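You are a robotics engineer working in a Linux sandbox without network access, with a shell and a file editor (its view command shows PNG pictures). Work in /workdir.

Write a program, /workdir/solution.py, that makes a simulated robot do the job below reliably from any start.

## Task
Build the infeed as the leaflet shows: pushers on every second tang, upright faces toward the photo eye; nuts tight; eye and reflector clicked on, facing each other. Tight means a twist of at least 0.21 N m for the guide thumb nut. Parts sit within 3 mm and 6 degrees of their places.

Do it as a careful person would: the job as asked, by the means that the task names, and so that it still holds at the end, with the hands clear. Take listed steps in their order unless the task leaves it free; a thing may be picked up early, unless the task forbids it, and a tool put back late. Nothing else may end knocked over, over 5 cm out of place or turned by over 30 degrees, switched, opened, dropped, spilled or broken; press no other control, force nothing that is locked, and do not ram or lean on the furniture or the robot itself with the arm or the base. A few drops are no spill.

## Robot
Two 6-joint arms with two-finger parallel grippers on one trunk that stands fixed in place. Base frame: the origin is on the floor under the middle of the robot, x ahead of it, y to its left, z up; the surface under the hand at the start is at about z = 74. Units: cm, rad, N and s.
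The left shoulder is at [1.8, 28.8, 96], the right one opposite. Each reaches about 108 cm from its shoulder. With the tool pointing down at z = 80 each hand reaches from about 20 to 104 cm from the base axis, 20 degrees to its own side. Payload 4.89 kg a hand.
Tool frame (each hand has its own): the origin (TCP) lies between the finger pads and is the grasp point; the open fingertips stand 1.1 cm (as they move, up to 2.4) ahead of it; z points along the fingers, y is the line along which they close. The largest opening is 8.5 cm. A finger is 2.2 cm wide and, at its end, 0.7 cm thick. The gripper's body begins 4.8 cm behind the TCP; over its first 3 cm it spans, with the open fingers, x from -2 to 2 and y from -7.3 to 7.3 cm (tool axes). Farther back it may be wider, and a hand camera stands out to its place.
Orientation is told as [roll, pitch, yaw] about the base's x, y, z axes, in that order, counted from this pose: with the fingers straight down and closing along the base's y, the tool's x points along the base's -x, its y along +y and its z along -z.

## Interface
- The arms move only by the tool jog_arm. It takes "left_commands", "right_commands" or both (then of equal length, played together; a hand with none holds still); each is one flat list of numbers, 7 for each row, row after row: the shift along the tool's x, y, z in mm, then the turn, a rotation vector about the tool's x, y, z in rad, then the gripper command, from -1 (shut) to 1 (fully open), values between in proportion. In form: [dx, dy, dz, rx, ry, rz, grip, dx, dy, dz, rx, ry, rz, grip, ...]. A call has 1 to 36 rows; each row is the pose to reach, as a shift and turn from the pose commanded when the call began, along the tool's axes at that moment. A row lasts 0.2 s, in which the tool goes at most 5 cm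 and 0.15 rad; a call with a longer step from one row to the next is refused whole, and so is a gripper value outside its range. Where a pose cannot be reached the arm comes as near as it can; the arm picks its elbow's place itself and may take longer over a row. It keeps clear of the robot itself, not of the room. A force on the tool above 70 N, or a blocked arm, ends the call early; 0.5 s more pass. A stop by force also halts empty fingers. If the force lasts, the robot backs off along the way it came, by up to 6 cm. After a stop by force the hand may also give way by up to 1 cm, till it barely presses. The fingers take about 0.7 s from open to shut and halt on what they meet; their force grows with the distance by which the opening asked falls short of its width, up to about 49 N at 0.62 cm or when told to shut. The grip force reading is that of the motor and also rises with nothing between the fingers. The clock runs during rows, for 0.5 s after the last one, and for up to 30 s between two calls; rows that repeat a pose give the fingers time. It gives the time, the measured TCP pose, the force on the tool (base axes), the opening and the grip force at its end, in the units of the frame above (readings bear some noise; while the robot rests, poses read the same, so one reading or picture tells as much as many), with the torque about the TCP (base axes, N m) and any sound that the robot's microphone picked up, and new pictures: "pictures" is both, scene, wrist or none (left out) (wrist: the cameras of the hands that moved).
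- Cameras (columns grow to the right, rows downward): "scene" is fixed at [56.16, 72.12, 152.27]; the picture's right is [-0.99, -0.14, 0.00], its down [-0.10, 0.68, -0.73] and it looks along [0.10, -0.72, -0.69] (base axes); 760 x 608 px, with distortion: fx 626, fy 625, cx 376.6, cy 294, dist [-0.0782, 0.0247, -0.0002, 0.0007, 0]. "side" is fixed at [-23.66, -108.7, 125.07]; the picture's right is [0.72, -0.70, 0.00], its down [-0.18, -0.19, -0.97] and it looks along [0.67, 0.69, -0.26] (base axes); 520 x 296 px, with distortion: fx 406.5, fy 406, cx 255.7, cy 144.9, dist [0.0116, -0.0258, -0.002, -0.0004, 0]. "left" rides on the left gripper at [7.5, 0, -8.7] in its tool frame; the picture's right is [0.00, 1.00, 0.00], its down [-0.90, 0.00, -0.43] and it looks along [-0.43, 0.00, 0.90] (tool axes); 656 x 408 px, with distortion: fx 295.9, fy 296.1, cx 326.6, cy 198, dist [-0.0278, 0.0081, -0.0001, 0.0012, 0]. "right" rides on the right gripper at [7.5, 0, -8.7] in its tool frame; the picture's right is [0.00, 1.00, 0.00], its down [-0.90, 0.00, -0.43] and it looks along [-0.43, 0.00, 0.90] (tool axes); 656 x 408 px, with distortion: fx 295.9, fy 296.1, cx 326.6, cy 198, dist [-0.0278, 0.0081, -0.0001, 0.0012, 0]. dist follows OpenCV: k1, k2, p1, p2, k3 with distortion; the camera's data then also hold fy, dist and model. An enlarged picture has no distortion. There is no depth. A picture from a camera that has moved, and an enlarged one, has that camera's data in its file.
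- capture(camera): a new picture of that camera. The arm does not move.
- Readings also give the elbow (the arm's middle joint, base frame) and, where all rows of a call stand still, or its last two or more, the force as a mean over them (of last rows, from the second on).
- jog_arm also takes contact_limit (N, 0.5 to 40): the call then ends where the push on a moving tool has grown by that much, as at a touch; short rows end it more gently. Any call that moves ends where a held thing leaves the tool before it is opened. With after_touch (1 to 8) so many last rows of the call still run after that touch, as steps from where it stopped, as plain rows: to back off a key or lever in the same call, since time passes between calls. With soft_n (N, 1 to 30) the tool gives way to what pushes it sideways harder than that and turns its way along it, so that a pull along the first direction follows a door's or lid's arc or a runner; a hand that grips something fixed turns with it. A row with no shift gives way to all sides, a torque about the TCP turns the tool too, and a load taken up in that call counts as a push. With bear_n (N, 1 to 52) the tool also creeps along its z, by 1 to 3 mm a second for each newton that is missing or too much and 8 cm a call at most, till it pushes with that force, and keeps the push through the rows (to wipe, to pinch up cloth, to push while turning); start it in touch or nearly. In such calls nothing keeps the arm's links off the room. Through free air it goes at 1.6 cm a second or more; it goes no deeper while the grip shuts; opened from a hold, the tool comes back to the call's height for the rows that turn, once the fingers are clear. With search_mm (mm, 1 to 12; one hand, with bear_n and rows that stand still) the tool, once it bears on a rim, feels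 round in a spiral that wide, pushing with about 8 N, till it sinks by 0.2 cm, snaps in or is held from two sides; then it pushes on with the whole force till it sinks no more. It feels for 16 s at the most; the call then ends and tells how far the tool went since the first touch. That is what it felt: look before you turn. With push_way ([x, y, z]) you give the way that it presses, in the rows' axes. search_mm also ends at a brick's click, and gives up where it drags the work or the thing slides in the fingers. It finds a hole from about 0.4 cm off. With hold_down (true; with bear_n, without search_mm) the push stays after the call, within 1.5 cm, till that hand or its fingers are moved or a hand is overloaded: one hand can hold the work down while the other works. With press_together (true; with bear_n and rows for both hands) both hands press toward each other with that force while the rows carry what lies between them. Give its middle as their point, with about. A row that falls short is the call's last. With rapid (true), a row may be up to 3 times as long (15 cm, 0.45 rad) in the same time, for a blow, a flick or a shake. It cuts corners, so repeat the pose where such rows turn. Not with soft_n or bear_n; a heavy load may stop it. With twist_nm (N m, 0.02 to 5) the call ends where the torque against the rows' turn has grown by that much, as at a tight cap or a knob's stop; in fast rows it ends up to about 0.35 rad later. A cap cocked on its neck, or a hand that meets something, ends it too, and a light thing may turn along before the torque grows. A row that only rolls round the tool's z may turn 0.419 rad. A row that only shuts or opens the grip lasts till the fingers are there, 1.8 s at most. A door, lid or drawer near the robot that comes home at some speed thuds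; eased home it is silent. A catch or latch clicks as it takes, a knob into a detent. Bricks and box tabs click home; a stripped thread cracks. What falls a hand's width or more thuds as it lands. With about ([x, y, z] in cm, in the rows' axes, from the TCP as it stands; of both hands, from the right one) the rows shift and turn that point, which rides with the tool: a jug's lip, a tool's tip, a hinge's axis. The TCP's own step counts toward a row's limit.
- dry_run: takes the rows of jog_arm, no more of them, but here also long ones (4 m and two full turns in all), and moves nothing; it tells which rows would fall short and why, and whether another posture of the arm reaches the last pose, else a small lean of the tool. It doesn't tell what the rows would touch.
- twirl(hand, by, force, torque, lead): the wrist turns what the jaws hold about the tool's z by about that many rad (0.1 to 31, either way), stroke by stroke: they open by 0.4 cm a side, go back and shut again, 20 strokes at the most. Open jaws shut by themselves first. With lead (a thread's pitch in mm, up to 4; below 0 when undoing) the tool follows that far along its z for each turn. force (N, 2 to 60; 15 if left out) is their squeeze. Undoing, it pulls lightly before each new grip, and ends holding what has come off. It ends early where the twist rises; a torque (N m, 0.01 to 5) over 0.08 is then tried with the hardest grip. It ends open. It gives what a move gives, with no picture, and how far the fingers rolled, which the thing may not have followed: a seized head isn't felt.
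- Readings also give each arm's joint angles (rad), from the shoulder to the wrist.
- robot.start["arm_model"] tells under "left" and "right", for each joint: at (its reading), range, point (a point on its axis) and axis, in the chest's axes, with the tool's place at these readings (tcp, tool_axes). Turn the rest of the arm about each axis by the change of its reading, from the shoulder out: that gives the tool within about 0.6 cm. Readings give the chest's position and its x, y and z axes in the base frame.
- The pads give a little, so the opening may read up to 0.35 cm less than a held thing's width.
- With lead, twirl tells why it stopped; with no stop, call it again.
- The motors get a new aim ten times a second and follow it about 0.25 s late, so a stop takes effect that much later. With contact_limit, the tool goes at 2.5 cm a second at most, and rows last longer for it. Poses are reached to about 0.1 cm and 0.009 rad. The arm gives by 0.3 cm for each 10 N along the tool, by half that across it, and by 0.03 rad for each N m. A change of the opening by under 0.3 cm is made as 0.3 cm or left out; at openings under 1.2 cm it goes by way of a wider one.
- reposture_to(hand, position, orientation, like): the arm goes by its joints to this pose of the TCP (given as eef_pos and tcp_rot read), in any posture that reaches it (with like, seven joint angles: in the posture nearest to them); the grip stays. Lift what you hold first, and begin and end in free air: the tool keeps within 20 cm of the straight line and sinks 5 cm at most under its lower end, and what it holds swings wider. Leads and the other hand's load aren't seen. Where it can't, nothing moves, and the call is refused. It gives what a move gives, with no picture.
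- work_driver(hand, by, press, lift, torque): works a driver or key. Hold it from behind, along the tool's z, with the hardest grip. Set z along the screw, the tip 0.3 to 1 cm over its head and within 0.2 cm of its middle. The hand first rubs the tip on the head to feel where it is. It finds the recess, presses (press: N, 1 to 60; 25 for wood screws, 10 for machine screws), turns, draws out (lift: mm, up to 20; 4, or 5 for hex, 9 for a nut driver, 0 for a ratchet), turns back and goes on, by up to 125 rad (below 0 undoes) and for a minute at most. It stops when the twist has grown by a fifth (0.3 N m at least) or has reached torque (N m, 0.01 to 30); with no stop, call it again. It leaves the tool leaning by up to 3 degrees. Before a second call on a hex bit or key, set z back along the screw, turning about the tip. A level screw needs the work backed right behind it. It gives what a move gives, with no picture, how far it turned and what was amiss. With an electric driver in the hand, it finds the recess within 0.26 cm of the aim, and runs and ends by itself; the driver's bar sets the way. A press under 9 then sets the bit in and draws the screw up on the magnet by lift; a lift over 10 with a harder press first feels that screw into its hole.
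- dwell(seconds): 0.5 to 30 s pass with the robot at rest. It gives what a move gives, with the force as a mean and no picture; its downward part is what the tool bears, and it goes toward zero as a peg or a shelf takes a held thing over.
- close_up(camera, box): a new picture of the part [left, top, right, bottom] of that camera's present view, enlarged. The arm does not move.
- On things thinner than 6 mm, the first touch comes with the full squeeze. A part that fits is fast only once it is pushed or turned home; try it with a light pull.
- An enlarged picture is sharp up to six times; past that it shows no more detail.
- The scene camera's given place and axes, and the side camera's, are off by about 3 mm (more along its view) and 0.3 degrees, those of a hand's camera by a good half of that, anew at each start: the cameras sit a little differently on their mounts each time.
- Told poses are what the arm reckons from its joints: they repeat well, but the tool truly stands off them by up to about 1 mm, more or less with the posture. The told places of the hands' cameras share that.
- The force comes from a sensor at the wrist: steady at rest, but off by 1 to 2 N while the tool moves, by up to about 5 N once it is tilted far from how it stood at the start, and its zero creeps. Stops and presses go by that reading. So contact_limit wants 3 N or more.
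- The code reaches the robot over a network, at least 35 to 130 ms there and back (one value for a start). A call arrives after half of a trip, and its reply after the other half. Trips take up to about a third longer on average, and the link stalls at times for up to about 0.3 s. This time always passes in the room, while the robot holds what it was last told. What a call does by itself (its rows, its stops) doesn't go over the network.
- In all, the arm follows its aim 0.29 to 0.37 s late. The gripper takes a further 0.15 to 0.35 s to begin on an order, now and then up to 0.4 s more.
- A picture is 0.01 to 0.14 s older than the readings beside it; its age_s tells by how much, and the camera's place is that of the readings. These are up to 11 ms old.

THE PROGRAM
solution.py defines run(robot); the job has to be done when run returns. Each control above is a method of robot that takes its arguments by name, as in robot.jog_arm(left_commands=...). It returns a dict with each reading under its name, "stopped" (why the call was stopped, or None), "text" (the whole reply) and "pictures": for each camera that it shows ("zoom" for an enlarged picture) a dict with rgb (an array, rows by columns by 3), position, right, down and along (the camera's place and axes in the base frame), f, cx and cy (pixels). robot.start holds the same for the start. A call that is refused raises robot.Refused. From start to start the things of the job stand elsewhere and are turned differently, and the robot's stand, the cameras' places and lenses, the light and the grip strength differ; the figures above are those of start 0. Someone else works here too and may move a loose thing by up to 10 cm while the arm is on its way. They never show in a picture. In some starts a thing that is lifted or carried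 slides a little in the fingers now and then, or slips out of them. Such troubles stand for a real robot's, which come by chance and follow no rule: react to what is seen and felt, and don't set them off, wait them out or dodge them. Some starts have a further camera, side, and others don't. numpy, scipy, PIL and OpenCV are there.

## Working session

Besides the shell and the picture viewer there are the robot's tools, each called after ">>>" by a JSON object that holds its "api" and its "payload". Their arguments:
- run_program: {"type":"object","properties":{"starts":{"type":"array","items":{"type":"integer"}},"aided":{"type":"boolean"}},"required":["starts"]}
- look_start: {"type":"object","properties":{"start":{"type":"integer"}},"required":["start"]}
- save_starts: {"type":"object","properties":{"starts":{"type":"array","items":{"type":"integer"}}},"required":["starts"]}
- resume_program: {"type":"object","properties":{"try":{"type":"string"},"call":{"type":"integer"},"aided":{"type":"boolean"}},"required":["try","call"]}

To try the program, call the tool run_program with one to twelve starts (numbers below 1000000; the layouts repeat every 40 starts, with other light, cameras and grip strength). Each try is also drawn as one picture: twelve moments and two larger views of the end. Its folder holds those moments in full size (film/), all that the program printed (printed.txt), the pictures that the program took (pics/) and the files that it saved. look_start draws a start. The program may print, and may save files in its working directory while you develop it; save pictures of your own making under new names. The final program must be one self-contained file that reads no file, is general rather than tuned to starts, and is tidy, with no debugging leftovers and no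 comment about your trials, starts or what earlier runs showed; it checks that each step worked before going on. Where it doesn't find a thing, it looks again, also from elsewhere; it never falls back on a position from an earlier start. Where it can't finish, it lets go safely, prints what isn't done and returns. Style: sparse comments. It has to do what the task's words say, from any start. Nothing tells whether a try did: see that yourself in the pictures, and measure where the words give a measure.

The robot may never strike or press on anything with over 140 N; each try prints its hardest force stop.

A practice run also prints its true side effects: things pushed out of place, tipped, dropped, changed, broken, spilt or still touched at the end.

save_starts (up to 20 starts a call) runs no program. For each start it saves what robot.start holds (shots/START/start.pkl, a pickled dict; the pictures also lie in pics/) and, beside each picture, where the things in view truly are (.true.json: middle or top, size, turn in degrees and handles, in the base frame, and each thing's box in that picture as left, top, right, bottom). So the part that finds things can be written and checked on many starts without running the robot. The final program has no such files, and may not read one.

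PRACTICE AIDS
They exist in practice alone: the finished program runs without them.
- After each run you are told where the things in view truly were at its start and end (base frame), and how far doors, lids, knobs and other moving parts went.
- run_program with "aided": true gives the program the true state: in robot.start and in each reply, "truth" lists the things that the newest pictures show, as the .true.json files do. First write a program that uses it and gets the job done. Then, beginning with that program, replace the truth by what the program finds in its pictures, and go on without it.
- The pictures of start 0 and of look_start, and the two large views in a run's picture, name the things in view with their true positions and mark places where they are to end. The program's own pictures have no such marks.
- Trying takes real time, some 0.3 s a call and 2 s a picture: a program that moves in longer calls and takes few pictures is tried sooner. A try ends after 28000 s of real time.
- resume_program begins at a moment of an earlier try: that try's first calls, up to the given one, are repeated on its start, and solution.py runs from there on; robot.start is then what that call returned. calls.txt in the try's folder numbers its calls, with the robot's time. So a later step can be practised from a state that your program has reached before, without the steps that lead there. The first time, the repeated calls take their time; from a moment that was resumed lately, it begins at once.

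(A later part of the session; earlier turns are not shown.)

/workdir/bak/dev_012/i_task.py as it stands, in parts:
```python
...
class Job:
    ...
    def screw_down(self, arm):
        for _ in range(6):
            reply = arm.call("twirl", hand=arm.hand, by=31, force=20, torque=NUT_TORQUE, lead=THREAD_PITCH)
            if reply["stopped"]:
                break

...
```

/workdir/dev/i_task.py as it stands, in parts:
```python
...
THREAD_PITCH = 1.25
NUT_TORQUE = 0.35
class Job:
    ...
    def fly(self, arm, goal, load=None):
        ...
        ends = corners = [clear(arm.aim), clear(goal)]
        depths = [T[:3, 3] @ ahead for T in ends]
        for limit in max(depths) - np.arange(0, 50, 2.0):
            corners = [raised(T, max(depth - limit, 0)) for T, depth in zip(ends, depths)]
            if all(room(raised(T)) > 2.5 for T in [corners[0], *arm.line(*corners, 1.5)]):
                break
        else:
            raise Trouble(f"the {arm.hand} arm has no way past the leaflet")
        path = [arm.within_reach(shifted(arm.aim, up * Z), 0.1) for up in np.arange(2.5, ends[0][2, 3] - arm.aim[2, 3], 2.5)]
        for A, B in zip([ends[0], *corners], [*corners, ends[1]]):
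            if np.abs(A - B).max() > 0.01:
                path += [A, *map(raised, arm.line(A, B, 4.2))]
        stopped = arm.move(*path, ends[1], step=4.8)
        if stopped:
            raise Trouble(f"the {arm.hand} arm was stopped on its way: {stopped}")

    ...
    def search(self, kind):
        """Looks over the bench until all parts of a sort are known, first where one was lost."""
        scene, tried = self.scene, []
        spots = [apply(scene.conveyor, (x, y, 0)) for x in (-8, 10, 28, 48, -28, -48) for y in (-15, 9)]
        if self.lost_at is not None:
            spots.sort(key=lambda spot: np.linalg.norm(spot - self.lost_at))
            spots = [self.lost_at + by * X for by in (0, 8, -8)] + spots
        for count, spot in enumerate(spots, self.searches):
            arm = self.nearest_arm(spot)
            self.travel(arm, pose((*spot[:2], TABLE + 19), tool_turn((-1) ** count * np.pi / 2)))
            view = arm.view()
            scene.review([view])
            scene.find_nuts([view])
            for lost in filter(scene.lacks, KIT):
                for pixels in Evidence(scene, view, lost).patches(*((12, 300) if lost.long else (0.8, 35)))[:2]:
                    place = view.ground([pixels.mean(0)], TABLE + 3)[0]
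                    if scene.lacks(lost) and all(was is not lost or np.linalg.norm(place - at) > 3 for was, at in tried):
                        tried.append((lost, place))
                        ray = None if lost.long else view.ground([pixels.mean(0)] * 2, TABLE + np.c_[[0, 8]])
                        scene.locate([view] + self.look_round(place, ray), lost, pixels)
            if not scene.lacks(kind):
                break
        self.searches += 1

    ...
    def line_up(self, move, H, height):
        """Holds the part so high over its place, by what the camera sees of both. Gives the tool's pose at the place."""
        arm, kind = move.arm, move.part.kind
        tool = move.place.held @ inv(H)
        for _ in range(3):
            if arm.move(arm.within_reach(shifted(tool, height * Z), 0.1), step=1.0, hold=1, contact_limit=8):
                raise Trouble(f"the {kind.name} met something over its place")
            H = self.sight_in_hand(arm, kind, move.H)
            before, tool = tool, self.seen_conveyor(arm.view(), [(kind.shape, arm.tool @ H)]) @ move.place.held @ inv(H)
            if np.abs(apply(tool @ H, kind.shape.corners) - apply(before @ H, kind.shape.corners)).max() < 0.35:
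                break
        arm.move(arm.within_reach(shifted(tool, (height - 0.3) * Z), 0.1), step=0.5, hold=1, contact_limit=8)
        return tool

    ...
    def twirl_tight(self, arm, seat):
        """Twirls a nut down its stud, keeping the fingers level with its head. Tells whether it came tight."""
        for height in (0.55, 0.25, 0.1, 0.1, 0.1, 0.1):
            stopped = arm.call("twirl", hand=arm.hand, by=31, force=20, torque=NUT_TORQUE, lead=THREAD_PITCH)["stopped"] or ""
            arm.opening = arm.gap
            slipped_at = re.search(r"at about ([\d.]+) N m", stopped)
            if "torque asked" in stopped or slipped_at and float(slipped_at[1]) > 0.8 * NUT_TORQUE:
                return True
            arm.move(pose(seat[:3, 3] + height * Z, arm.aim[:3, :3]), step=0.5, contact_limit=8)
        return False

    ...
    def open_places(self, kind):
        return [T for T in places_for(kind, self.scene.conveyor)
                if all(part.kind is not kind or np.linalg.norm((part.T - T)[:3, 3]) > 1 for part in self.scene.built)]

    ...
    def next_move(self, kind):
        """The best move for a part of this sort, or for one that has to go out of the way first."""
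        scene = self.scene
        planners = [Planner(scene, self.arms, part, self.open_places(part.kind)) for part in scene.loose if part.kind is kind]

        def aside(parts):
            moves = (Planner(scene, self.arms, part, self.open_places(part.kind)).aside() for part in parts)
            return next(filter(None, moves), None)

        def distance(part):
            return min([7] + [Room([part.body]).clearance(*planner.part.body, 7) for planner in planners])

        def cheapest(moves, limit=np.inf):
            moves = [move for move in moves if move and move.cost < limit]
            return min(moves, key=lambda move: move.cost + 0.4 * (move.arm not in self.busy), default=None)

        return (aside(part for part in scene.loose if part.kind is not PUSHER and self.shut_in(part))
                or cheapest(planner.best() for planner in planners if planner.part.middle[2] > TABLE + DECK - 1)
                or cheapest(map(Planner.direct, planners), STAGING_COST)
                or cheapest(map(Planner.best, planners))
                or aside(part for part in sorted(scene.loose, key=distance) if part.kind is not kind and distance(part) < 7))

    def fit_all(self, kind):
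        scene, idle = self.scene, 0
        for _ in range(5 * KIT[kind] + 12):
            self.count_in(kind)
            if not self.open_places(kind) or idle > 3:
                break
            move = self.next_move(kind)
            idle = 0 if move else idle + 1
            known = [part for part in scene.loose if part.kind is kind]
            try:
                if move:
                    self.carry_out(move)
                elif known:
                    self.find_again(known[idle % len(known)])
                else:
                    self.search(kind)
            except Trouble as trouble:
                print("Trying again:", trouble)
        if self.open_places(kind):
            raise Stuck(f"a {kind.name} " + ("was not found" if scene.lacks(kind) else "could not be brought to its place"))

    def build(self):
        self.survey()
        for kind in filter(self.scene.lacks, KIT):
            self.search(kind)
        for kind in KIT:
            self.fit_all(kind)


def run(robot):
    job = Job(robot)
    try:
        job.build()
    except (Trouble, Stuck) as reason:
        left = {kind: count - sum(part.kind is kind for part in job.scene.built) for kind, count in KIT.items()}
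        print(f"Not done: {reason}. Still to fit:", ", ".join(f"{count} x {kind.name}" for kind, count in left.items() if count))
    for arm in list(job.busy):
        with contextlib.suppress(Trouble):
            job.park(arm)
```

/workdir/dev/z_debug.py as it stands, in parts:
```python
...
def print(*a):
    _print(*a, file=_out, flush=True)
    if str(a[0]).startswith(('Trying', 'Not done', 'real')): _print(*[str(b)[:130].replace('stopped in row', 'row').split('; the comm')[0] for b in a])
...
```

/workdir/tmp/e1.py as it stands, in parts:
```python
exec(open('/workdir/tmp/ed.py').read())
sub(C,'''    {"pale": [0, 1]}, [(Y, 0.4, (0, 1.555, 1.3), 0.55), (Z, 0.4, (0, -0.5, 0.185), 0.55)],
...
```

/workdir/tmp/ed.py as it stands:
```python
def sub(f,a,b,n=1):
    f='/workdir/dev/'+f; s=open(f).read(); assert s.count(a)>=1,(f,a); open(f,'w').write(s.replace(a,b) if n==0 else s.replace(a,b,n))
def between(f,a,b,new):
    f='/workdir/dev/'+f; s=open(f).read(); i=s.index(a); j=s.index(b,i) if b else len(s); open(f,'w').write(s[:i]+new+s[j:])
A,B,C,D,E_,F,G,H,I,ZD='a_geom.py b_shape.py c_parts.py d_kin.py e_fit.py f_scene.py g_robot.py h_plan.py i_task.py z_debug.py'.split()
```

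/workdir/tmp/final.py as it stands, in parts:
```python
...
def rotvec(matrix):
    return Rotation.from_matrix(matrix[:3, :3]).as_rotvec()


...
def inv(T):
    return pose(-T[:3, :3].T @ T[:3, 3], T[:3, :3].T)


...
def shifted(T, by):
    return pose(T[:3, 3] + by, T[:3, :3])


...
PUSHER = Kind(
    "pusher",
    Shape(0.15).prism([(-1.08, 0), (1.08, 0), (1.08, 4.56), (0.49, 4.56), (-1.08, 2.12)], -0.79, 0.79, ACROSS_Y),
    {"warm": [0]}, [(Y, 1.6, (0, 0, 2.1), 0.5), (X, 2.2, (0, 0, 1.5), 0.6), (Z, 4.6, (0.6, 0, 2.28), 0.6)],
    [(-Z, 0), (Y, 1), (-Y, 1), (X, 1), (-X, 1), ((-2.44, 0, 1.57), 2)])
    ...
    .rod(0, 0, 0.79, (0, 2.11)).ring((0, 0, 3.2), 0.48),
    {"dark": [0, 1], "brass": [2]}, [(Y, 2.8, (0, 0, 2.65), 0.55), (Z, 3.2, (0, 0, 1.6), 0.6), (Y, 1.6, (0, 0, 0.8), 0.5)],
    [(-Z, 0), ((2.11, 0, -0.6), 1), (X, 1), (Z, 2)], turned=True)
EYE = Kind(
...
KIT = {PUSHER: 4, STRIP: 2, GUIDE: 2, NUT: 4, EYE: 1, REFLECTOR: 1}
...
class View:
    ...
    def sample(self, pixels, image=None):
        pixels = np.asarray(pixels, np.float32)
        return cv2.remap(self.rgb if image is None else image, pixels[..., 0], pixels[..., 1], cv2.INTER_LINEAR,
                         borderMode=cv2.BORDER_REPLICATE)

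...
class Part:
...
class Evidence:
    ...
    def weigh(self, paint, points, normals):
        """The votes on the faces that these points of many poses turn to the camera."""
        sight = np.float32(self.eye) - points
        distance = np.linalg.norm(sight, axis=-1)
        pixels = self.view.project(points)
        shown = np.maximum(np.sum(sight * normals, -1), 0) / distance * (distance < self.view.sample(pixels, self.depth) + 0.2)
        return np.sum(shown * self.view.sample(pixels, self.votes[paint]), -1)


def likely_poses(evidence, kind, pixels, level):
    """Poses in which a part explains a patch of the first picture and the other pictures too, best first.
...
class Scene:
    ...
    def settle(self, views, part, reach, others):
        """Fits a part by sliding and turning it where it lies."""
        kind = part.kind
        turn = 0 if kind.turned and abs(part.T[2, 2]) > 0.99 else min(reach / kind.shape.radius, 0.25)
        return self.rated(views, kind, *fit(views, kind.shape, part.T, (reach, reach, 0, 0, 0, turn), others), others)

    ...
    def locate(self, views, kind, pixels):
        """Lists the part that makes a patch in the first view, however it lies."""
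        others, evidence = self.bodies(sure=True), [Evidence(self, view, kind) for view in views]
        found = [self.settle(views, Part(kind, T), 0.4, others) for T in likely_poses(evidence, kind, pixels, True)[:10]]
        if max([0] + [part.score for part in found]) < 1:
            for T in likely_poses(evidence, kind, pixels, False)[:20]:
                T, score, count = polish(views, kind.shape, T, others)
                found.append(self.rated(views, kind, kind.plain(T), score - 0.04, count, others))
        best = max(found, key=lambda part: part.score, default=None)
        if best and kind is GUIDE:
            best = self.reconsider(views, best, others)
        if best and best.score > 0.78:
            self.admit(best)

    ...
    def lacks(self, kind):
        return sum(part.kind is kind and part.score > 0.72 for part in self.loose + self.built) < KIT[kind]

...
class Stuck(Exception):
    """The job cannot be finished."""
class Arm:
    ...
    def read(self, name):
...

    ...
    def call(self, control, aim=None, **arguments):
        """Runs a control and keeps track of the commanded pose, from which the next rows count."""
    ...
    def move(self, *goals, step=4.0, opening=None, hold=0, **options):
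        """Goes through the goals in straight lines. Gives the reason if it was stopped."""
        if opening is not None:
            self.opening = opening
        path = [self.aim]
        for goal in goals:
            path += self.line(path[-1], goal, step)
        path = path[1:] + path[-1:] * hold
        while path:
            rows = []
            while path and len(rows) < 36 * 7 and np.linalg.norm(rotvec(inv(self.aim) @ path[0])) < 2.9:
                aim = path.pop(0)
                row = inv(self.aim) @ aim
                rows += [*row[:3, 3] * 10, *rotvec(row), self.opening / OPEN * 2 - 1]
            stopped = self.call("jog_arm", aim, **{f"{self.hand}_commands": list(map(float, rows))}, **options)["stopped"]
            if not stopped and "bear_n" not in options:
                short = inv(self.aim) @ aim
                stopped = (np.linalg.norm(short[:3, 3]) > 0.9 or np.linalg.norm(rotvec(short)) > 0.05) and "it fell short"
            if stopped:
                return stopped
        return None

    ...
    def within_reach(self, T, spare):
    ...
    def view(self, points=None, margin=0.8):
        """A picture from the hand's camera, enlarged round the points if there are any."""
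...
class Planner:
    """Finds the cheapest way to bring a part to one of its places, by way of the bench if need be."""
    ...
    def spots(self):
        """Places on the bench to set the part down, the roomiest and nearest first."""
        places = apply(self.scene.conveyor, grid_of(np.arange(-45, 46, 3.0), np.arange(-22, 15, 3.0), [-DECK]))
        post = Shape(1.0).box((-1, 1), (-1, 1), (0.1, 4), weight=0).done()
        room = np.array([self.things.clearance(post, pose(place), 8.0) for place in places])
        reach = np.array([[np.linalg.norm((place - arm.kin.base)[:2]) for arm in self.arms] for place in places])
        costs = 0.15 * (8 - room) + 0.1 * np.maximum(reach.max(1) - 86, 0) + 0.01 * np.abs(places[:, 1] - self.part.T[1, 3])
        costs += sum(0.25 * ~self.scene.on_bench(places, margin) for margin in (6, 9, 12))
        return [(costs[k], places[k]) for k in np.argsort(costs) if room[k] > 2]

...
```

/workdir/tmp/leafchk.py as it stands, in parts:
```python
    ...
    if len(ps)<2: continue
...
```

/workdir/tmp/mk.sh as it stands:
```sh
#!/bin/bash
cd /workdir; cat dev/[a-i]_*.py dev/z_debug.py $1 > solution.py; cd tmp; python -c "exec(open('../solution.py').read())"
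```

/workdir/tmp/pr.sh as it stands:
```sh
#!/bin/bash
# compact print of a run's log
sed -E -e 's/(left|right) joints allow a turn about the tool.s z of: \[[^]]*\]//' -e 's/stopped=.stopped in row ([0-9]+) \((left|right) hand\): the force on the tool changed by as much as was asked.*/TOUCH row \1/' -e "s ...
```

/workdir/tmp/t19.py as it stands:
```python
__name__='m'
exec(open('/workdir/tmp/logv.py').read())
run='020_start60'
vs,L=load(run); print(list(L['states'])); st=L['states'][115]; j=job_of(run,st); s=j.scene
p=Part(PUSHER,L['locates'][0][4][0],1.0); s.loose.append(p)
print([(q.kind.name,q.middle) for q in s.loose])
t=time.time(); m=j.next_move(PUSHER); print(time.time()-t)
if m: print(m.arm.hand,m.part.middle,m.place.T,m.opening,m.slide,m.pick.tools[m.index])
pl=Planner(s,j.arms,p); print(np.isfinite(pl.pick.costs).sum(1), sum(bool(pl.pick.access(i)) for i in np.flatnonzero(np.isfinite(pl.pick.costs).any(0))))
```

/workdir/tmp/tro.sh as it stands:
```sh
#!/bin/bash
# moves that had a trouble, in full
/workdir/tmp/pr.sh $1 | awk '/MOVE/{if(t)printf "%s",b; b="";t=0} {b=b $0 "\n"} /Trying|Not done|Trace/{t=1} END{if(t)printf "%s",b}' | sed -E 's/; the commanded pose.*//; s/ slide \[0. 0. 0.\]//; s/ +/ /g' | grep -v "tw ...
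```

```bash
cd /workdir && python - <<'E'
exec(open('tmp/ed.py').read())
sub(C,'''    {"dark": [0, 1], "brass": [2]}, [(Y, 2.8,''','''    {"dark": [0, 1], "brass": [2]},
    [(Y, 2.8,''')
sub(F,'''        shown = np.maximum(np.sum(sight * normals, -1), 0) / distance * (distance < self.view.sample(pixels, self.depth) + 0.2)
        return np.sum(shown * self''','''        facing = np.maximum(np.sum(sight * normals, -1), 0) / distance
        unhidden = distance < self.view.sample(pixels, self.depth) + 0.2
        return np.sum(facing * unhidden * self''')
sub(F,'''        found = [self.settle(views, Part(kind, T), 0.4, others) for T in likely_poses(evidence, kind, pixels, True)[:10]]
''','''        level = likely_poses(evidence, kind, pixels, True)[:10]
        found = [self.settle(views, Part(kind, T), 0.4, others) for T in level]
''')
sub(G,'''            stopped = self.call("jog_arm", aim, **{f"{self.hand}_commands": list(map(float, rows))}, **options)["stopped"]
            if not stopped and "bear_n" not in options:
                short = inv(self.aim) @ aim
                stopped = (np.linalg.norm(short[:3, 3]) > 0.9 or np.linalg.norm(rotvec(short)) > 0.05) and "it fell short"
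            if stopped:
                return stopped
''','''            options[f"{self.hand}_commands"] = list(map(float, rows))
            stopped = self.call("jog_arm", aim, **options)["stopped"]
            if stopped:
                return stopped
            short = inv(self.aim) @ aim
            if "bear_n" not in options and (np.linalg.norm(short[:3, 3]) > 0.9 or np.linalg.norm(rotvec(short)) > 0.05):
                return "it fell short"
''')
sub(H,'''        costs = 0.15 * (8 - room) + 0.1 * np.maximum(reach.max(1) - 86, 0) + 0.01 * np.abs(places[:, 1] - self.part.T[1, 3])
''','''        costs = 0.15 * (8 - room) + 0.1 * np.maximum(reach.max(1) - 86, 0)
        costs += 0.01 * np.abs(places[:, 1] - self.part.T[1, 3])
''')
sub(I,'''        path = [arm.within_reach(shifted(arm.aim, up * Z), 0.1) for up in np.arange(2.5, ends[0][2, 3] - arm.aim[2, 3], 2.5)]
''','''        rise = np.arange(2.5, ends[0][2, 3] - arm.aim[2, 3], 2.5)
        path = [arm.within_reach(shifted(arm.aim, up * Z), 0.1) for up in rise]
''')
sub(I,'''                    if scene.lacks(lost) and all(was is not lost or np.linalg.norm(place - at) > 3 for was, at in tried):
''','''                    fresh = all(was is not lost or np.linalg.norm(place - at) > 3 for was, at in tried)
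                    if fresh and scene.lacks(lost):
''')
sub(I,'''by what the camera sees of both. Gives the tool's pose at the place."""''','''by what the camera sees of both. Gives the tool's pose there."""''')
sub(I,'''            stopped = arm.call("twirl", hand=arm.hand, by=31, force=20, torque=NUT_TORQUE, lead=THREAD_PITCH)["stopped"] or ""
            arm.opening = arm.gap
''','''            reply = arm.call("twirl", hand=arm.hand, by=31, force=20, torque=NUT_TORQUE, lead=THREAD_PITCH)
            arm.opening, stopped = arm.gap, reply["stopped"] or ""
''')
between(I,'''        planners = [Planner(scene, self.arms, part, self.open_places(part.kind)) for part in scene.loose''','''        def distance(part):''','''
        def planner_for(part):
            return Planner(scene, self.arms, part, self.open_places(part.kind))

        def aside(parts):
            return next(filter(None, (planner_for(part).aside() for part in parts)), None)

''')
sub(I,'''        return (aside(part for part in scene.loose if part.kind is not PUSHER''','''        planners = [planner_for(part) for part in scene.loose if part.kind is kind]
        neighbours = sorted((part for part in scene.loose if part.kind is not kind), key=distance)
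        return (aside(part for part in scene.loose if part.kind is not PUSHER''')
sub(I,'''aside(part for part in sorted(scene.loose, key=distance) if part.kind is not kind and distance(part) < 7))''','''aside(part for part in neighbours if distance(part) < 7))''')
sub(I,'''            raise Stuck(f"a {kind.name} " + ("was not found" if scene.lacks(kind) else "could not be brought to its place"))
''','''            fate = "was not found" if scene.lacks(kind) else "could not be brought to its place"
            raise Stuck(f"a {kind.name} {fate}")
''')
sub(I,'''        left = {kind: count - sum(part.kind is kind for part in job.scene.built) for kind, count in KIT.items()}
        print(f"Not done: {reason}. Still to fit:", ", ".join(f"{count} x {kind.name}" for kind, count in left.items() if count))
''','''        left = {kind: count - sum(part.kind is kind for part in job.scene.built) for kind, count in KIT.items()}
        listed = ", ".join(f"{count} x {kind.name}" for kind, count in left.items() if count)
        print(f"Not done: {reason}. Still to fit: {listed}.")
''')
sub(I,'''        for kind in filter(self.scene.lacks, KIT):
            self.search(kind)
''','''        for kind in filter(self.scene.lacks, KIT):
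            with contextlib.suppress(Trouble):
                self.search(kind)
''')
E
awk 'length>120{print FILENAME": "FNR": "length": "$0}' dev/[a-i]_*.py; sed -n '/def next_move/,/def fit_all/p' dev/i_task.py; python tmp/t19.py | tail -7; tmp/mk.sh
```

```text
    def next_move(self, kind):
        """The best move for a part of this sort, or for one that has to go out of the way first."""
        scene = self.scene

        def planner_for(part):
            return Planner(scene, self.arms, part, self.open_places(part.kind))

        def aside(parts):
            return next(filter(None, (planner_for(part).aside() for part in parts)), None)

        def distance(part):
            return min([7] + [Room([part.body]).clearance(*planner.part.body, 7) for planner in planners])

        def cheapest(moves, limit=np.inf):
            moves = [move for move in moves if move and move.cost < limit]
            return min(moves, key=lambda move: move.cost + 0.4 * (move.arm not in self.busy), default=None)

        planners = [planner_for(part) for part in scene.loose if part.kind is kind]
        neighbours = sorted((part for part in scene.loose if part.kind is not kind), key=distance)
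        return (aside(part for part in scene.loose if part.kind is not PUSHER and self.shut_in(part))
                or cheapest(planner.best() for planner in planners if planner.part.middle[2] > TABLE + DECK - 1)
                or cheapest(map(Planner.direct, planners), STAGING_COST)
                or cheapest(map(Planner.best, planners))
                or aside(part for part in neighbours if distance(part) < 7))

    def fit_all(self, kind):
 [ 0.   -0.5   0.87 14.78]
 [-1.    0.    0.   75.08]
 [ 0.    0.    0.    1.  ]] 3.2 [0. 0. 0.] [[ 0.34  0.94  0.09 99.7 ]
 [ 0.9  -0.35  0.24 49.66]
 [ 0.26  0.   -0.97 76.93]
 [ 0.    0.    0.    1.  ]]
[424   0] 47
```

>>> {"api": "run_program", "payload": {"starts": [68,70,71,72,73,74]}}

```text
start 68: the program ran to its end; ended at 1279 s after 367 calls; force stops 0; side effects: none; picture: runs/024_start68/film.png
truly, at the start (base frame, cm): chain pusher middle [73.8, -0.8, 76.3], turned 64.0 degrees; chain pusher middle [70.1, 3.5, 76.3], turned -150.0 degrees; chain pusher middle [66.3, -8.1, 76.3], turned -124.0 degrees; chain pusher middle [63.6, -14.8, 76.3], turned 95.0 degrees; wear strip middle [87.9, 23.6, 74.6], turned -2.0 degrees; side guide middle [79.5, -25.0, 75.0], turned 8.0 degrees; wear strip middle [83.8, 35.7, 74.6], turned -161.0 degrees; side guide middle [84.6, -34.6, 75.0], turned -2.0 degrees; guide thumb nut middle [81.3, -42.3, 75.6], turned 20.0 degrees; guide thumb nut middle [69.4, -16.7, 75.6], turned 94.0 degrees; guide thumb nut middle [91.9, -14.3, 75.6], turned -112.0 degrees; guide thumb nut middle [61.2, 3.0, 75.6], turned 168.0 degrees; photo eye middle [70.1, -40.7, 75.2], turned -110.0 degrees; reflector middle [89.4, -50.6, 75.1], turned -144.0 degrees
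truly, at the end (base frame, cm): chain pusher middle [84.0, 8.2, 80.5], turned -90.0 degrees; chain pusher middle [84.0, -7.1, 80.5], turned -90.0 degrees; chain pusher middle [84.0, 0.5, 80.5], turned -90.0 degrees; chain pusher middle [84.0, -14.8, 80.5], turned -90.0 degrees; wear strip middle [87.5, -3.3, 79.1], turned -90.0 degrees; side guide middle [80.7, -3.3, 80.7], turned -90.0 degrees; wear strip middle [80.5, -3.3, 79.1], turned -90.0 degrees; side guide middle [87.3, -3.3, 80.7], turned 90.0 degrees; guide thumb nut middle [80.5, 5.2, 81.7], turned 23.0 degrees; guide thumb nut middle [80.5, -11.8, 81.7], turned 7.0 degrees; guide thumb nut middle [87.5, 5.2, 81.7], turned -109.0 degrees; guide thumb nut middle [87.5, -11.8, 81.7], turned 80.0 degrees; photo eye middle [88.2, -19.5, 81.5], turned -90.0 degrees; reflector middle [80.2, -19.5, 81.5], turned -90.0 degrees
real time 1056 cpu 38 MB 450

start 70: the program ran to its end; ended at 1399 s after 404 calls; force stops 0; side effects: none; picture: runs/024_start70/film.png
truly, at the start (base frame, cm): chain pusher middle [65.0, 3.6, 76.3], turned -74.0 degrees; chain pusher middle [55.8, 5.4, 76.3], turned 153.0 degrees; chain pusher middle [63.0, 9.4, 76.3], turned -140.0 degrees; chain pusher middle [82.5, -1.3, 76.3], turned -50.0 degrees; wear strip middle [73.2, 18.4, 74.6], turned -16.0 degrees; side guide middle [89.5, -44.8, 75.0], turned -20.0 degrees; wear strip middle [81.0, 36.2, 74.6], turned -178.0 degrees; side guide middle [54.9, -23.2, 75.0], turned -79.0 degrees; guide thumb nut middle [67.4, -44.3, 75.6], turned 126.0 degrees; guide thumb nut middle [73.3, -25.9, 75.6], turned 36.0 degrees; guide thumb nut middle [52.6, 18.0, 75.6], turned -147.0 degrees; guide thumb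 nut middle [64.0, -6.6, 75.6], turned -41.0 degrees; photo eye middle [80.4, -25.2, 75.2], turned -72.0 degrees; reflector middle [79.4, -31.7, 75.1], turned 98.0 degrees
truly, at the end (base frame, cm): chain pusher middle [74.0, -14.7, 80.5], turned -90.0 degrees; chain pusher middle [74.0, 8.1, 80.5], turned -90.0 degrees; chain pusher middle [74.0, -7.2, 80.5], turned -90.0 degrees; chain pusher middle [74.0, 0.5, 80.5], turned -89.0 degrees; wear strip middle [70.5, -3.3, 79.1], turned -90.0 degrees; side guide middle [70.7, -3.3, 80.7], turned -90.0 degrees; wear strip middle [77.5, -3.4, 79.1], turned -90.0 degrees; side guide middle [77.3, -3.4, 80.7], turned 90.0 degrees; guide thumb nut middle [70.5, -11.8, 81.7], turned -62.0 degrees; guide thumb nut middle [77.5, 5.2, 81.7], turned -48.0 degrees; guide thumb nut middle [70.5, 5.2, 81.7], turned 128.0 degrees; guide thumb nut middle [77.5, -11.8, 81.7], turned -133.0 degrees; photo eye middle [78.2, -19.5, 81.5], turned -90.0 degrees; reflector middle [70.2, -19.5, 81.5], turned -91.0 degrees
Trying again: the thumb nut is not between the fingers
real time 1137 cpu 49 MB 644

start 71: the program ran to its end; ended at 1292 s after 384 calls; force stops 0; side effects: none; picture: runs/024_start71/film.png
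truly, at the start (base frame, cm): chain pusher middle [67.8, 18.0, 76.3], turned -71.0 degrees; chain pusher middle [94.4, 17.0, 76.3], turned 22.0 degrees; chain pusher middle [74.2, 5.8, 76.3], turned 105.0 degrees; chain pusher middle [66.3, -17.2, 76.3], turned 2.0 degrees; wear strip middle [85.1, 23.1, 74.6], turned -3.0 degrees; side guide middle [76.4, -23.2, 75.0], turned 0.0 degrees; wear strip middle [77.0, 42.3, 74.6], turned 115.0 degrees; side guide middle [73.4, -33.8, 75.0], turned 0.0 degrees; guide thumb nut middle [61.9, -2.8, 75.6], turned -148.0 degrees; guide thumb nut middle [71.8, -1.6, 75.6], turned -165.0 degrees; guide thumb nut middle [67.2, 3.3, 75.6], turned -105.0 degrees; guide thumb nut middle [58.7, -11.2, 75.6], turned 92.0 degrees; photo eye middle [95.8, -41.5, 75.2], turned -60.0 degrees; reflector middle [75.1, -17.4, 75.1], turned -135.0 degrees
truly, at the end (base frame, cm): chain pusher middle [84.0, 13.1, 80.5], turned -90.0 degrees; chain pusher middle [84.0, -9.8, 80.5], turned -90.0 degrees; chain pusher middle [84.0, -2.1, 80.5], turned -90.0 degrees; chain pusher middle [84.0, 5.5, 80.5], turned -90.0 degrees; wear strip middle [87.5, 1.7, 79.1], turned -90.0 degrees; side guide middle [87.3, 1.7, 80.7], turned 90.0 degrees; wear strip middle [80.5, 1.7, 79.1], turned 90.0 degrees; side guide middle [80.7, 1.8, 80.7], turned -90.0 degrees; guide thumb nut middle [87.5, -6.8, 81.7], turned 125.0 degrees; guide thumb nut middle [80.5, 10.2, 81.7], turned -70.0 degrees; guide thumb nut middle [87.5, 10.2, 81.7], turned -13.0 degrees; guide thumb nut middle [80.5, -6.8, 81.7], turned 95.0 degrees; photo eye middle [88.2, -14.5, 81.5], turned -90.0 degrees; reflector middle [80.2, -14.5, 81.5], turned -90.0 degrees
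Trying again: the thumb nut is not between the fingers
real time 1054 cpu 41 MB 450

start 72: the program ran to its end; ended at 1299 s after 385 calls; force stops 0; side effects: none; picture: runs/024_start72/film.png
truly, at the start (base frame, cm): chain pusher middle [60.5, 40.3, 76.3], turned 97.0 degrees; chain pusher middle [69.9, 15.3, 76.3], turned -142.0 degrees; chain pusher middle [64.1, 0.9, 76.3], turned -78.0 degrees; chain pusher middle [77.6, -9.3, 76.3], turned 96.0 degrees; wear strip middle [75.9, 31.9, 74.6], turned 2.0 degrees; side guide middle [97.1, -25.9, 75.0], turned 82.0 degrees; wear strip middle [75.3, 53.2, 74.6], turned -19.0 degrees; side guide middle [75.1, -22.7, 75.0], turned 0.0 degrees; guide thumb nut middle [60.5, -28.1, 75.6], turned 35.0 degrees; guide thumb nut middle [61.9, -6.8, 75.6], turned 19.0 degrees; guide thumb nut middle [59.0, -14.2, 75.6], turned 168.0 degrees; guide thumb nut middle [68.1, -6.9, 75.6], turned -168.0 degrees; photo eye middle [84.4, -14.9, 75.2], turned -54.0 degrees; reflector middle [70.0, 7.6, 75.1], turned -12.0 degrees
truly, at the end (base frame, cm): chain pusher middle [79.0, 7.9, 80.5], turned -90.0 degrees; chain pusher middle [79.0, 0.3, 80.5], turned -90.0 degrees; chain pusher middle [79.0, 15.5, 80.5], turned -90.0 degrees; chain pusher middle [79.0, 23.1, 80.5], turned -90.0 degrees; wear strip middle [75.5, 11.7, 79.1], turned -90.0 degrees; side guide middle [82.3, 11.7, 80.7], turned 90.0 degrees; wear strip middle [82.5, 11.7, 79.1], turned 90.0 degrees; side guide middle [75.7, 11.6, 80.7], turned -90.0 degrees; guide thumb nut middle [75.5, 3.2, 81.7], turned -143.0 degrees; guide thumb nut middle [82.5, 3.2, 81.7], turned -68.0 degrees; guide thumb nut middle [82.5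, 20.2, 81.7], turned 77.0 degrees; guide thumb nut middle [75.5, 20.2, 81.7], turned 104.0 degrees; photo eye middle [83.2, -4.5, 81.5], turned -90.0 degrees; reflector middle [75.2, -4.5, 81.5], turned -90.0 degrees
Trying again: the fingers met something on the way to the wear strip
real time 1102 cpu 50 MB 457

start 73: the program ran to its end; ended at 1442 s after 424 calls; force stops 0; side effects: none; picture: runs/024_start73/film.png
truly, at the start (base frame, cm): chain pusher middle [71.5, 5.8, 76.3], turned -70.0 degrees; chain pusher middle [63.5, 13.1, 76.3], turned -128.0 degrees; chain pusher middle [61.4, -7.3, 76.3], turned -105.0 degrees; chain pusher middle [66.4, -4.4, 76.3], turned 57.0 degrees; wear strip middle [83.2, 17.3, 74.6], turned 18.0 degrees; side guide middle [72.8, -25.0, 75.0], turned -12.0 degrees; wear strip middle [89.9, 35.8, 74.6], turned -28.0 degrees; side guide middle [83.0, -38.0, 75.0], turned -10.0 degrees; guide thumb nut middle [72.8, 0.6, 75.6], turned 45.0 degrees; guide thumb nut middle [73.6, -6.7, 75.6], turned -3.0 degrees; guide thumb nut middle [65.0, 20.7, 75.6], turned -80.0 degrees; guide thumb nut middle [96.2, -13.5, 75.6], turned -50.0 degrees; photo eye middle [63.4, -36.9, 75.2], turned 114.0 degrees; reflector middle [94.1, -52.1, 75.1], turned -155.0 degrees
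truly, at the end (base frame, cm): chain pusher middle [84.0, 0.5, 80.5], turned -90.0 degrees; chain pusher middle [84.0, -14.7, 80.5], turned -90.0 degrees; chain pusher middle [84.0, 8.2, 80.5], turned -90.0 degrees; chain pusher middle [84.0, -7.1, 80.5], turned -90.0 degrees; wear strip middle [87.5, -3.3, 79.1], turned 90.0 degrees; side guide middle [80.8, -3.3, 80.7], turned -90.0 degrees; wear strip middle [80.5, -3.3, 79.1], turned 90.0 degrees; side guide middle [87.3, -3.3, 80.7], turned 90.0 degrees; guide thumb nut middle [87.5, -11.8, 81.7], turned -44.0 degrees; guide thumb nut middle [80.5, -11.8, 81.7], turned 93.0 degrees; guide thumb nut middle [80.5, 5.2, 81.7], turned -78.0 degrees; guide thumb nut middle [87.5, 5.2, 81.7], turned -45.0 degrees; photo eye middle [88.2, -19.5, 81.5], turned -90.0 degrees; reflector middle [80.2, -19.5, 81.5], turned -90.0 degrees
Trying again: the right arm was stopped on its way: row 4 (right hand): the held thing left the tool
Trying again: the right arm was stopped on its way: row 13 (right hand): the held thing left the tool
real time 1162 cpu 49 MB 471

start 74: the program ran to its end; ended at 1458 s after 438 calls; force stops 0; side effects: none; picture: runs/024_start74/film.png
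truly, at the start (base frame, cm): chain pusher middle [59.8, 24.9, 76.3], turned 39.0 degrees; chain pusher middle [51.0, -1.3, 76.3], turned 132.0 degrees; chain pusher middle [62.3, 15.3, 76.3], turned 14.0 degrees; chain pusher middle [56.9, -7.4, 76.3], turned -2.0 degrees; wear strip middle [70.5, 31.1, 74.6], turned -1.0 degrees; side guide middle [69.3, -12.6, 75.0], turned -3.0 degrees; wear strip middle [66.0, 45.1, 74.6], turned 7.0 degrees; side guide middle [67.9, -19.6, 75.0], turned 5.0 degrees; guide thumb nut middle [60.6, -2.6, 75.6], turned 142.0 degrees; guide thumb nut middle [65.1, 23.8, 75.6], turned 118.0 degrees; guide thumb nut middle [57.7, 10.4, 75.6], turned -22.0 degrees; guide thumb nut middle [82.7, 1.6, 75.6], turned -93.0 degrees; photo eye middle [63.0, -27.1, 75.2], turned 47.0 degrees; reflector middle [86.4, -32.8, 75.1], turned 76.0 degrees
truly, at the end (base frame, cm): chain pusher middle [74.0, 0.3, 80.5], turned -90.0 degrees; chain pusher middle [74.0, 15.5, 80.5], turned -90.0 degrees; chain pusher middle [74.0, 7.9, 80.5], turned -90.0 degrees; chain pusher middle [74.0, 23.1, 80.5], turned -90.0 degrees; wear strip middle [70.5, 11.7, 79.1], turned -90.0 degrees; side guide middle [70.8, 11.7, 80.7], turned -90.0 degrees; wear strip middle [77.5, 11.7, 79.1], turned 90.0 degrees; side guide middle [77.3, 11.6, 80.7], turned 90.0 degrees; guide thumb nut middle [77.5, 20.2, 81.7], turned 54.0 degrees; guide thumb nut middle [70.5, 20.2, 81.7], turned 120.0 degrees; guide thumb nut middle [70.5, 3.2, 81.7], turned -20.0 degrees; guide thumb nut middle [77.5, 3.2, 81.7], turned 175.0 degrees; photo eye middle [78.2, -4.5, 81.5], turned -90.0 degrees; reflector middle [70.2, -4.5, 81.5], turned -90.0 degrees
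Trying again: the left arm was stopped on its way: row 6 (left hand): the held thing left the tool
Trying again: the left arm was stopped on its way: row 4 (left hand): the held thing left the tool
Trying again: the thumb nut is not between the fingers
real time 1202 cpu 55 MB 524
```

```bash
cd /workdir && for s in 70 71 72 74; do echo == $s; tmp/tro.sh 024_start$s 200 | grep -A8 -E "MOVE (thumb|wear)" | head -24; done; python tmp/leafchk.py '024*'; grep -h twirl runs/024_*/log.txt | grep -o "stopped=.\{0,120\}" | sed -E 's/[0-9.]+/N/g' | sort | uniq -c
```

```text
== 70
#183 t278 MOVE thumb nut right [ 67.43 -44.45 75.6 ] s1.09 -> [ 70.49 -11.84 79.96] final w2.8 open4.4 lean 0,0 cost 0.0
 fit inspect thumb nut v[76, 77] d[-0.02 0.04 0. ] r[0. 0. 0.] s0.77 n404
 fit take thumb nut v[78] d[-0.09 0.3 0. ] r[0. 0. 0.] s0.11 n211
Trying again: the thumb nut is not between the fingers
 #189 RECOVER tcp [ 67.43 -44.47 78.38] conveyor [74. -3.34 78.4 ]
 #191 grip 5.0 -> gap 5.05 0.0 F [0.2 0.5 0.9]
 #192 SEARCH thumb nut from view 79
 #201 LOCATE thumb nut v[79, 80, 81, 82] 4s [ 70.56 -52.83 75.28] down [ 0.96 0. -0.29] s0.88
== 71
#208 t439 MOVE thumb nut left [61.88 -2.74 75.6 ] s1.02 -> [87.48 10.27 79.96] final w2.8 open4.4 lean 0,0 cost 0.0
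 fit inspect thumb nut v[82, 83] d[-0. 0.03 0. ] r[0. 0. 0.] s0.81 n408
 fit take thumb nut v[84] d[ 0.54 -0.39 0. ] r[0. 0. 0.] s0.08 n179
Trying again: the thumb nut is not between the fingers
 #215 RECOVER tcp [61.76 -2.7 78.54] conveyor [84. 1.76 78.4 ]
 #217 grip 5.0 -> gap 4.99 0.2 F [0.2 0.5 0.1]
 #218 SEARCH thumb nut from view 85
== 72
#113 t182 MOVE wear strip left [75.37 53.38 74.59] s1.02 -> [82.54 11.7 78.4 ] final w4.8 open6.4 lean 0,0 cost 0.0
 fit inspect wear strip v[50] d[ 0.04 -0.09 0. ] r[ 0. 0. -0.] s0.82 n222
 #117 jog_arm {'contact_limit': 8} tcp [75.37 53.25 77.01] F [-0.3 -0.8 2.3] gap 6.4 TOUCH row 9
Trying again: the fingers met something on the way to the wear strip
 #117 RECOVER tcp [75.37 53.25 77.01] conveyor [79.04 11.71 78.4 ]
 #119 grip 7.0 -> gap 6.99 0.1 F [ 0.1 -0.1 -0.1]
 #120 SEARCH wear strip from view 51
 #128 LOCATE wear strip v[51, 52, 53, 54] 9s [70.31 59.03 74.59] down [-0. -0. -1.] s0.98
== 74
#112 t175 MOVE wear strip left [66. 45.2 74.59] s1.11 -> [77.55 11.69 78.4 ] final w4.8 open6.4 lean 0,0 cost 0.0
 fit inspect wear strip v[50] d[-0.02 -0.1 0. ] r[0. 0. 0.1] s0.75 n222
 fit take wear strip v[51] d[-0.02 0.01 0. ] r[0. 0. 0.1] s0.87 n98
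 #118 grip 0.0 -> gap 4.8 40.9 F [0.1 0.6 0.4]
 #120 jog_arm {} tcp [67.33 41.14 87.87] F [-0.4 0.6 0.7] gap 0.0 stopped='stopped in row 6 (left hand): the held thing left the tool
Trying again: the left arm was stopped on its way: stopped in row 6 (left hand): the held thing left the tool
 #120 RECOVER tcp [67.33 41.14 87.87] conveyor [74.05 11.69 78.4 ]
 #122 grip 0.6 -> gap 0.59 0.1 F [-0.4 0.9 0.8]
 #123 SEARCH wear strip from view 52
--
#148 t229 MOVE wear strip left [70.58 31.03 74.59] s1.02 -> [70.55 11.69 78.4 ] final w4.8 open5.4 lean 0,0 cost 1.2
 fit inspect wear strip v[62] d[-0.07 0.07 0. ] r[0. 0. 0.3] s0.77 n222
 fit take wear strip v[63] d[0.01 0. 0. ] r[0. 0. 0.] s0.91 n70
 #154 grip 0.0 -> gap 4.8 40.3 F [0.1 0.6 0.1]
 #156 jog_arm {} tcp [70.47 31.14 87.55] F [-0.6 0.6 0.6] gap 3.29 stopped='stopped in row 4 (left hand): the held thing left the tool
Trying again: the left arm was stopped on its way: stopped in row 4 (left hand): the held thing left the tool
 #156 RECOVER tcp [70.47 31.14 87.55] conveyor [74.05 11.69 78.4 ]
 #158 grip 0.6 -> gap 0.59 0.1 F [-0.1 0.4 0.6]
 #159 SEARCH wear strip from view 64
--
#265 t551 MOVE thumb nut left [57.74 10.46 75.6 ] s1.10 -> [77.55 20.19 79.96] final w2.8 open4.4 lean 0,0 cost 0.0
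 fit inspect thumb nut v[96, 97] d[0.04 0.02 0. ] r[0. 0. 0.] s0.80 n407
 fit take thumb nut v[98] d[ 0.45 -0.59 0. ] r[0. 0. 0.] s0.01 n182
Trying again: the thumb nut is not between the fingers
024_start68 n 103 shift px 25/50%: 0.04 0.07
024_start70 n 150 shift px 25/50%: 0.05 0.11
024_start71 n 150 shift px 25/50%: 0.01 0.03
024_start72 n 150 shift px 25/50%: 0.05 0.17
024_start73 n 138 shift px 25/50%: 0.01 0.02
024_start74 n 150 shift px 25/50%: 0.02 0.03
     21 stopped='the twist at the wrist rose to the torque asked for' fingers rolled: N | strokes: N | stopped: the twist at the wri
      3 stopped='the twist at the wrist rose to the torque asked for' fingers rolled: N | strokes: N | stopped: the twist at the wris
     48 stopped=None fingers rolled: N | strokes: N
```

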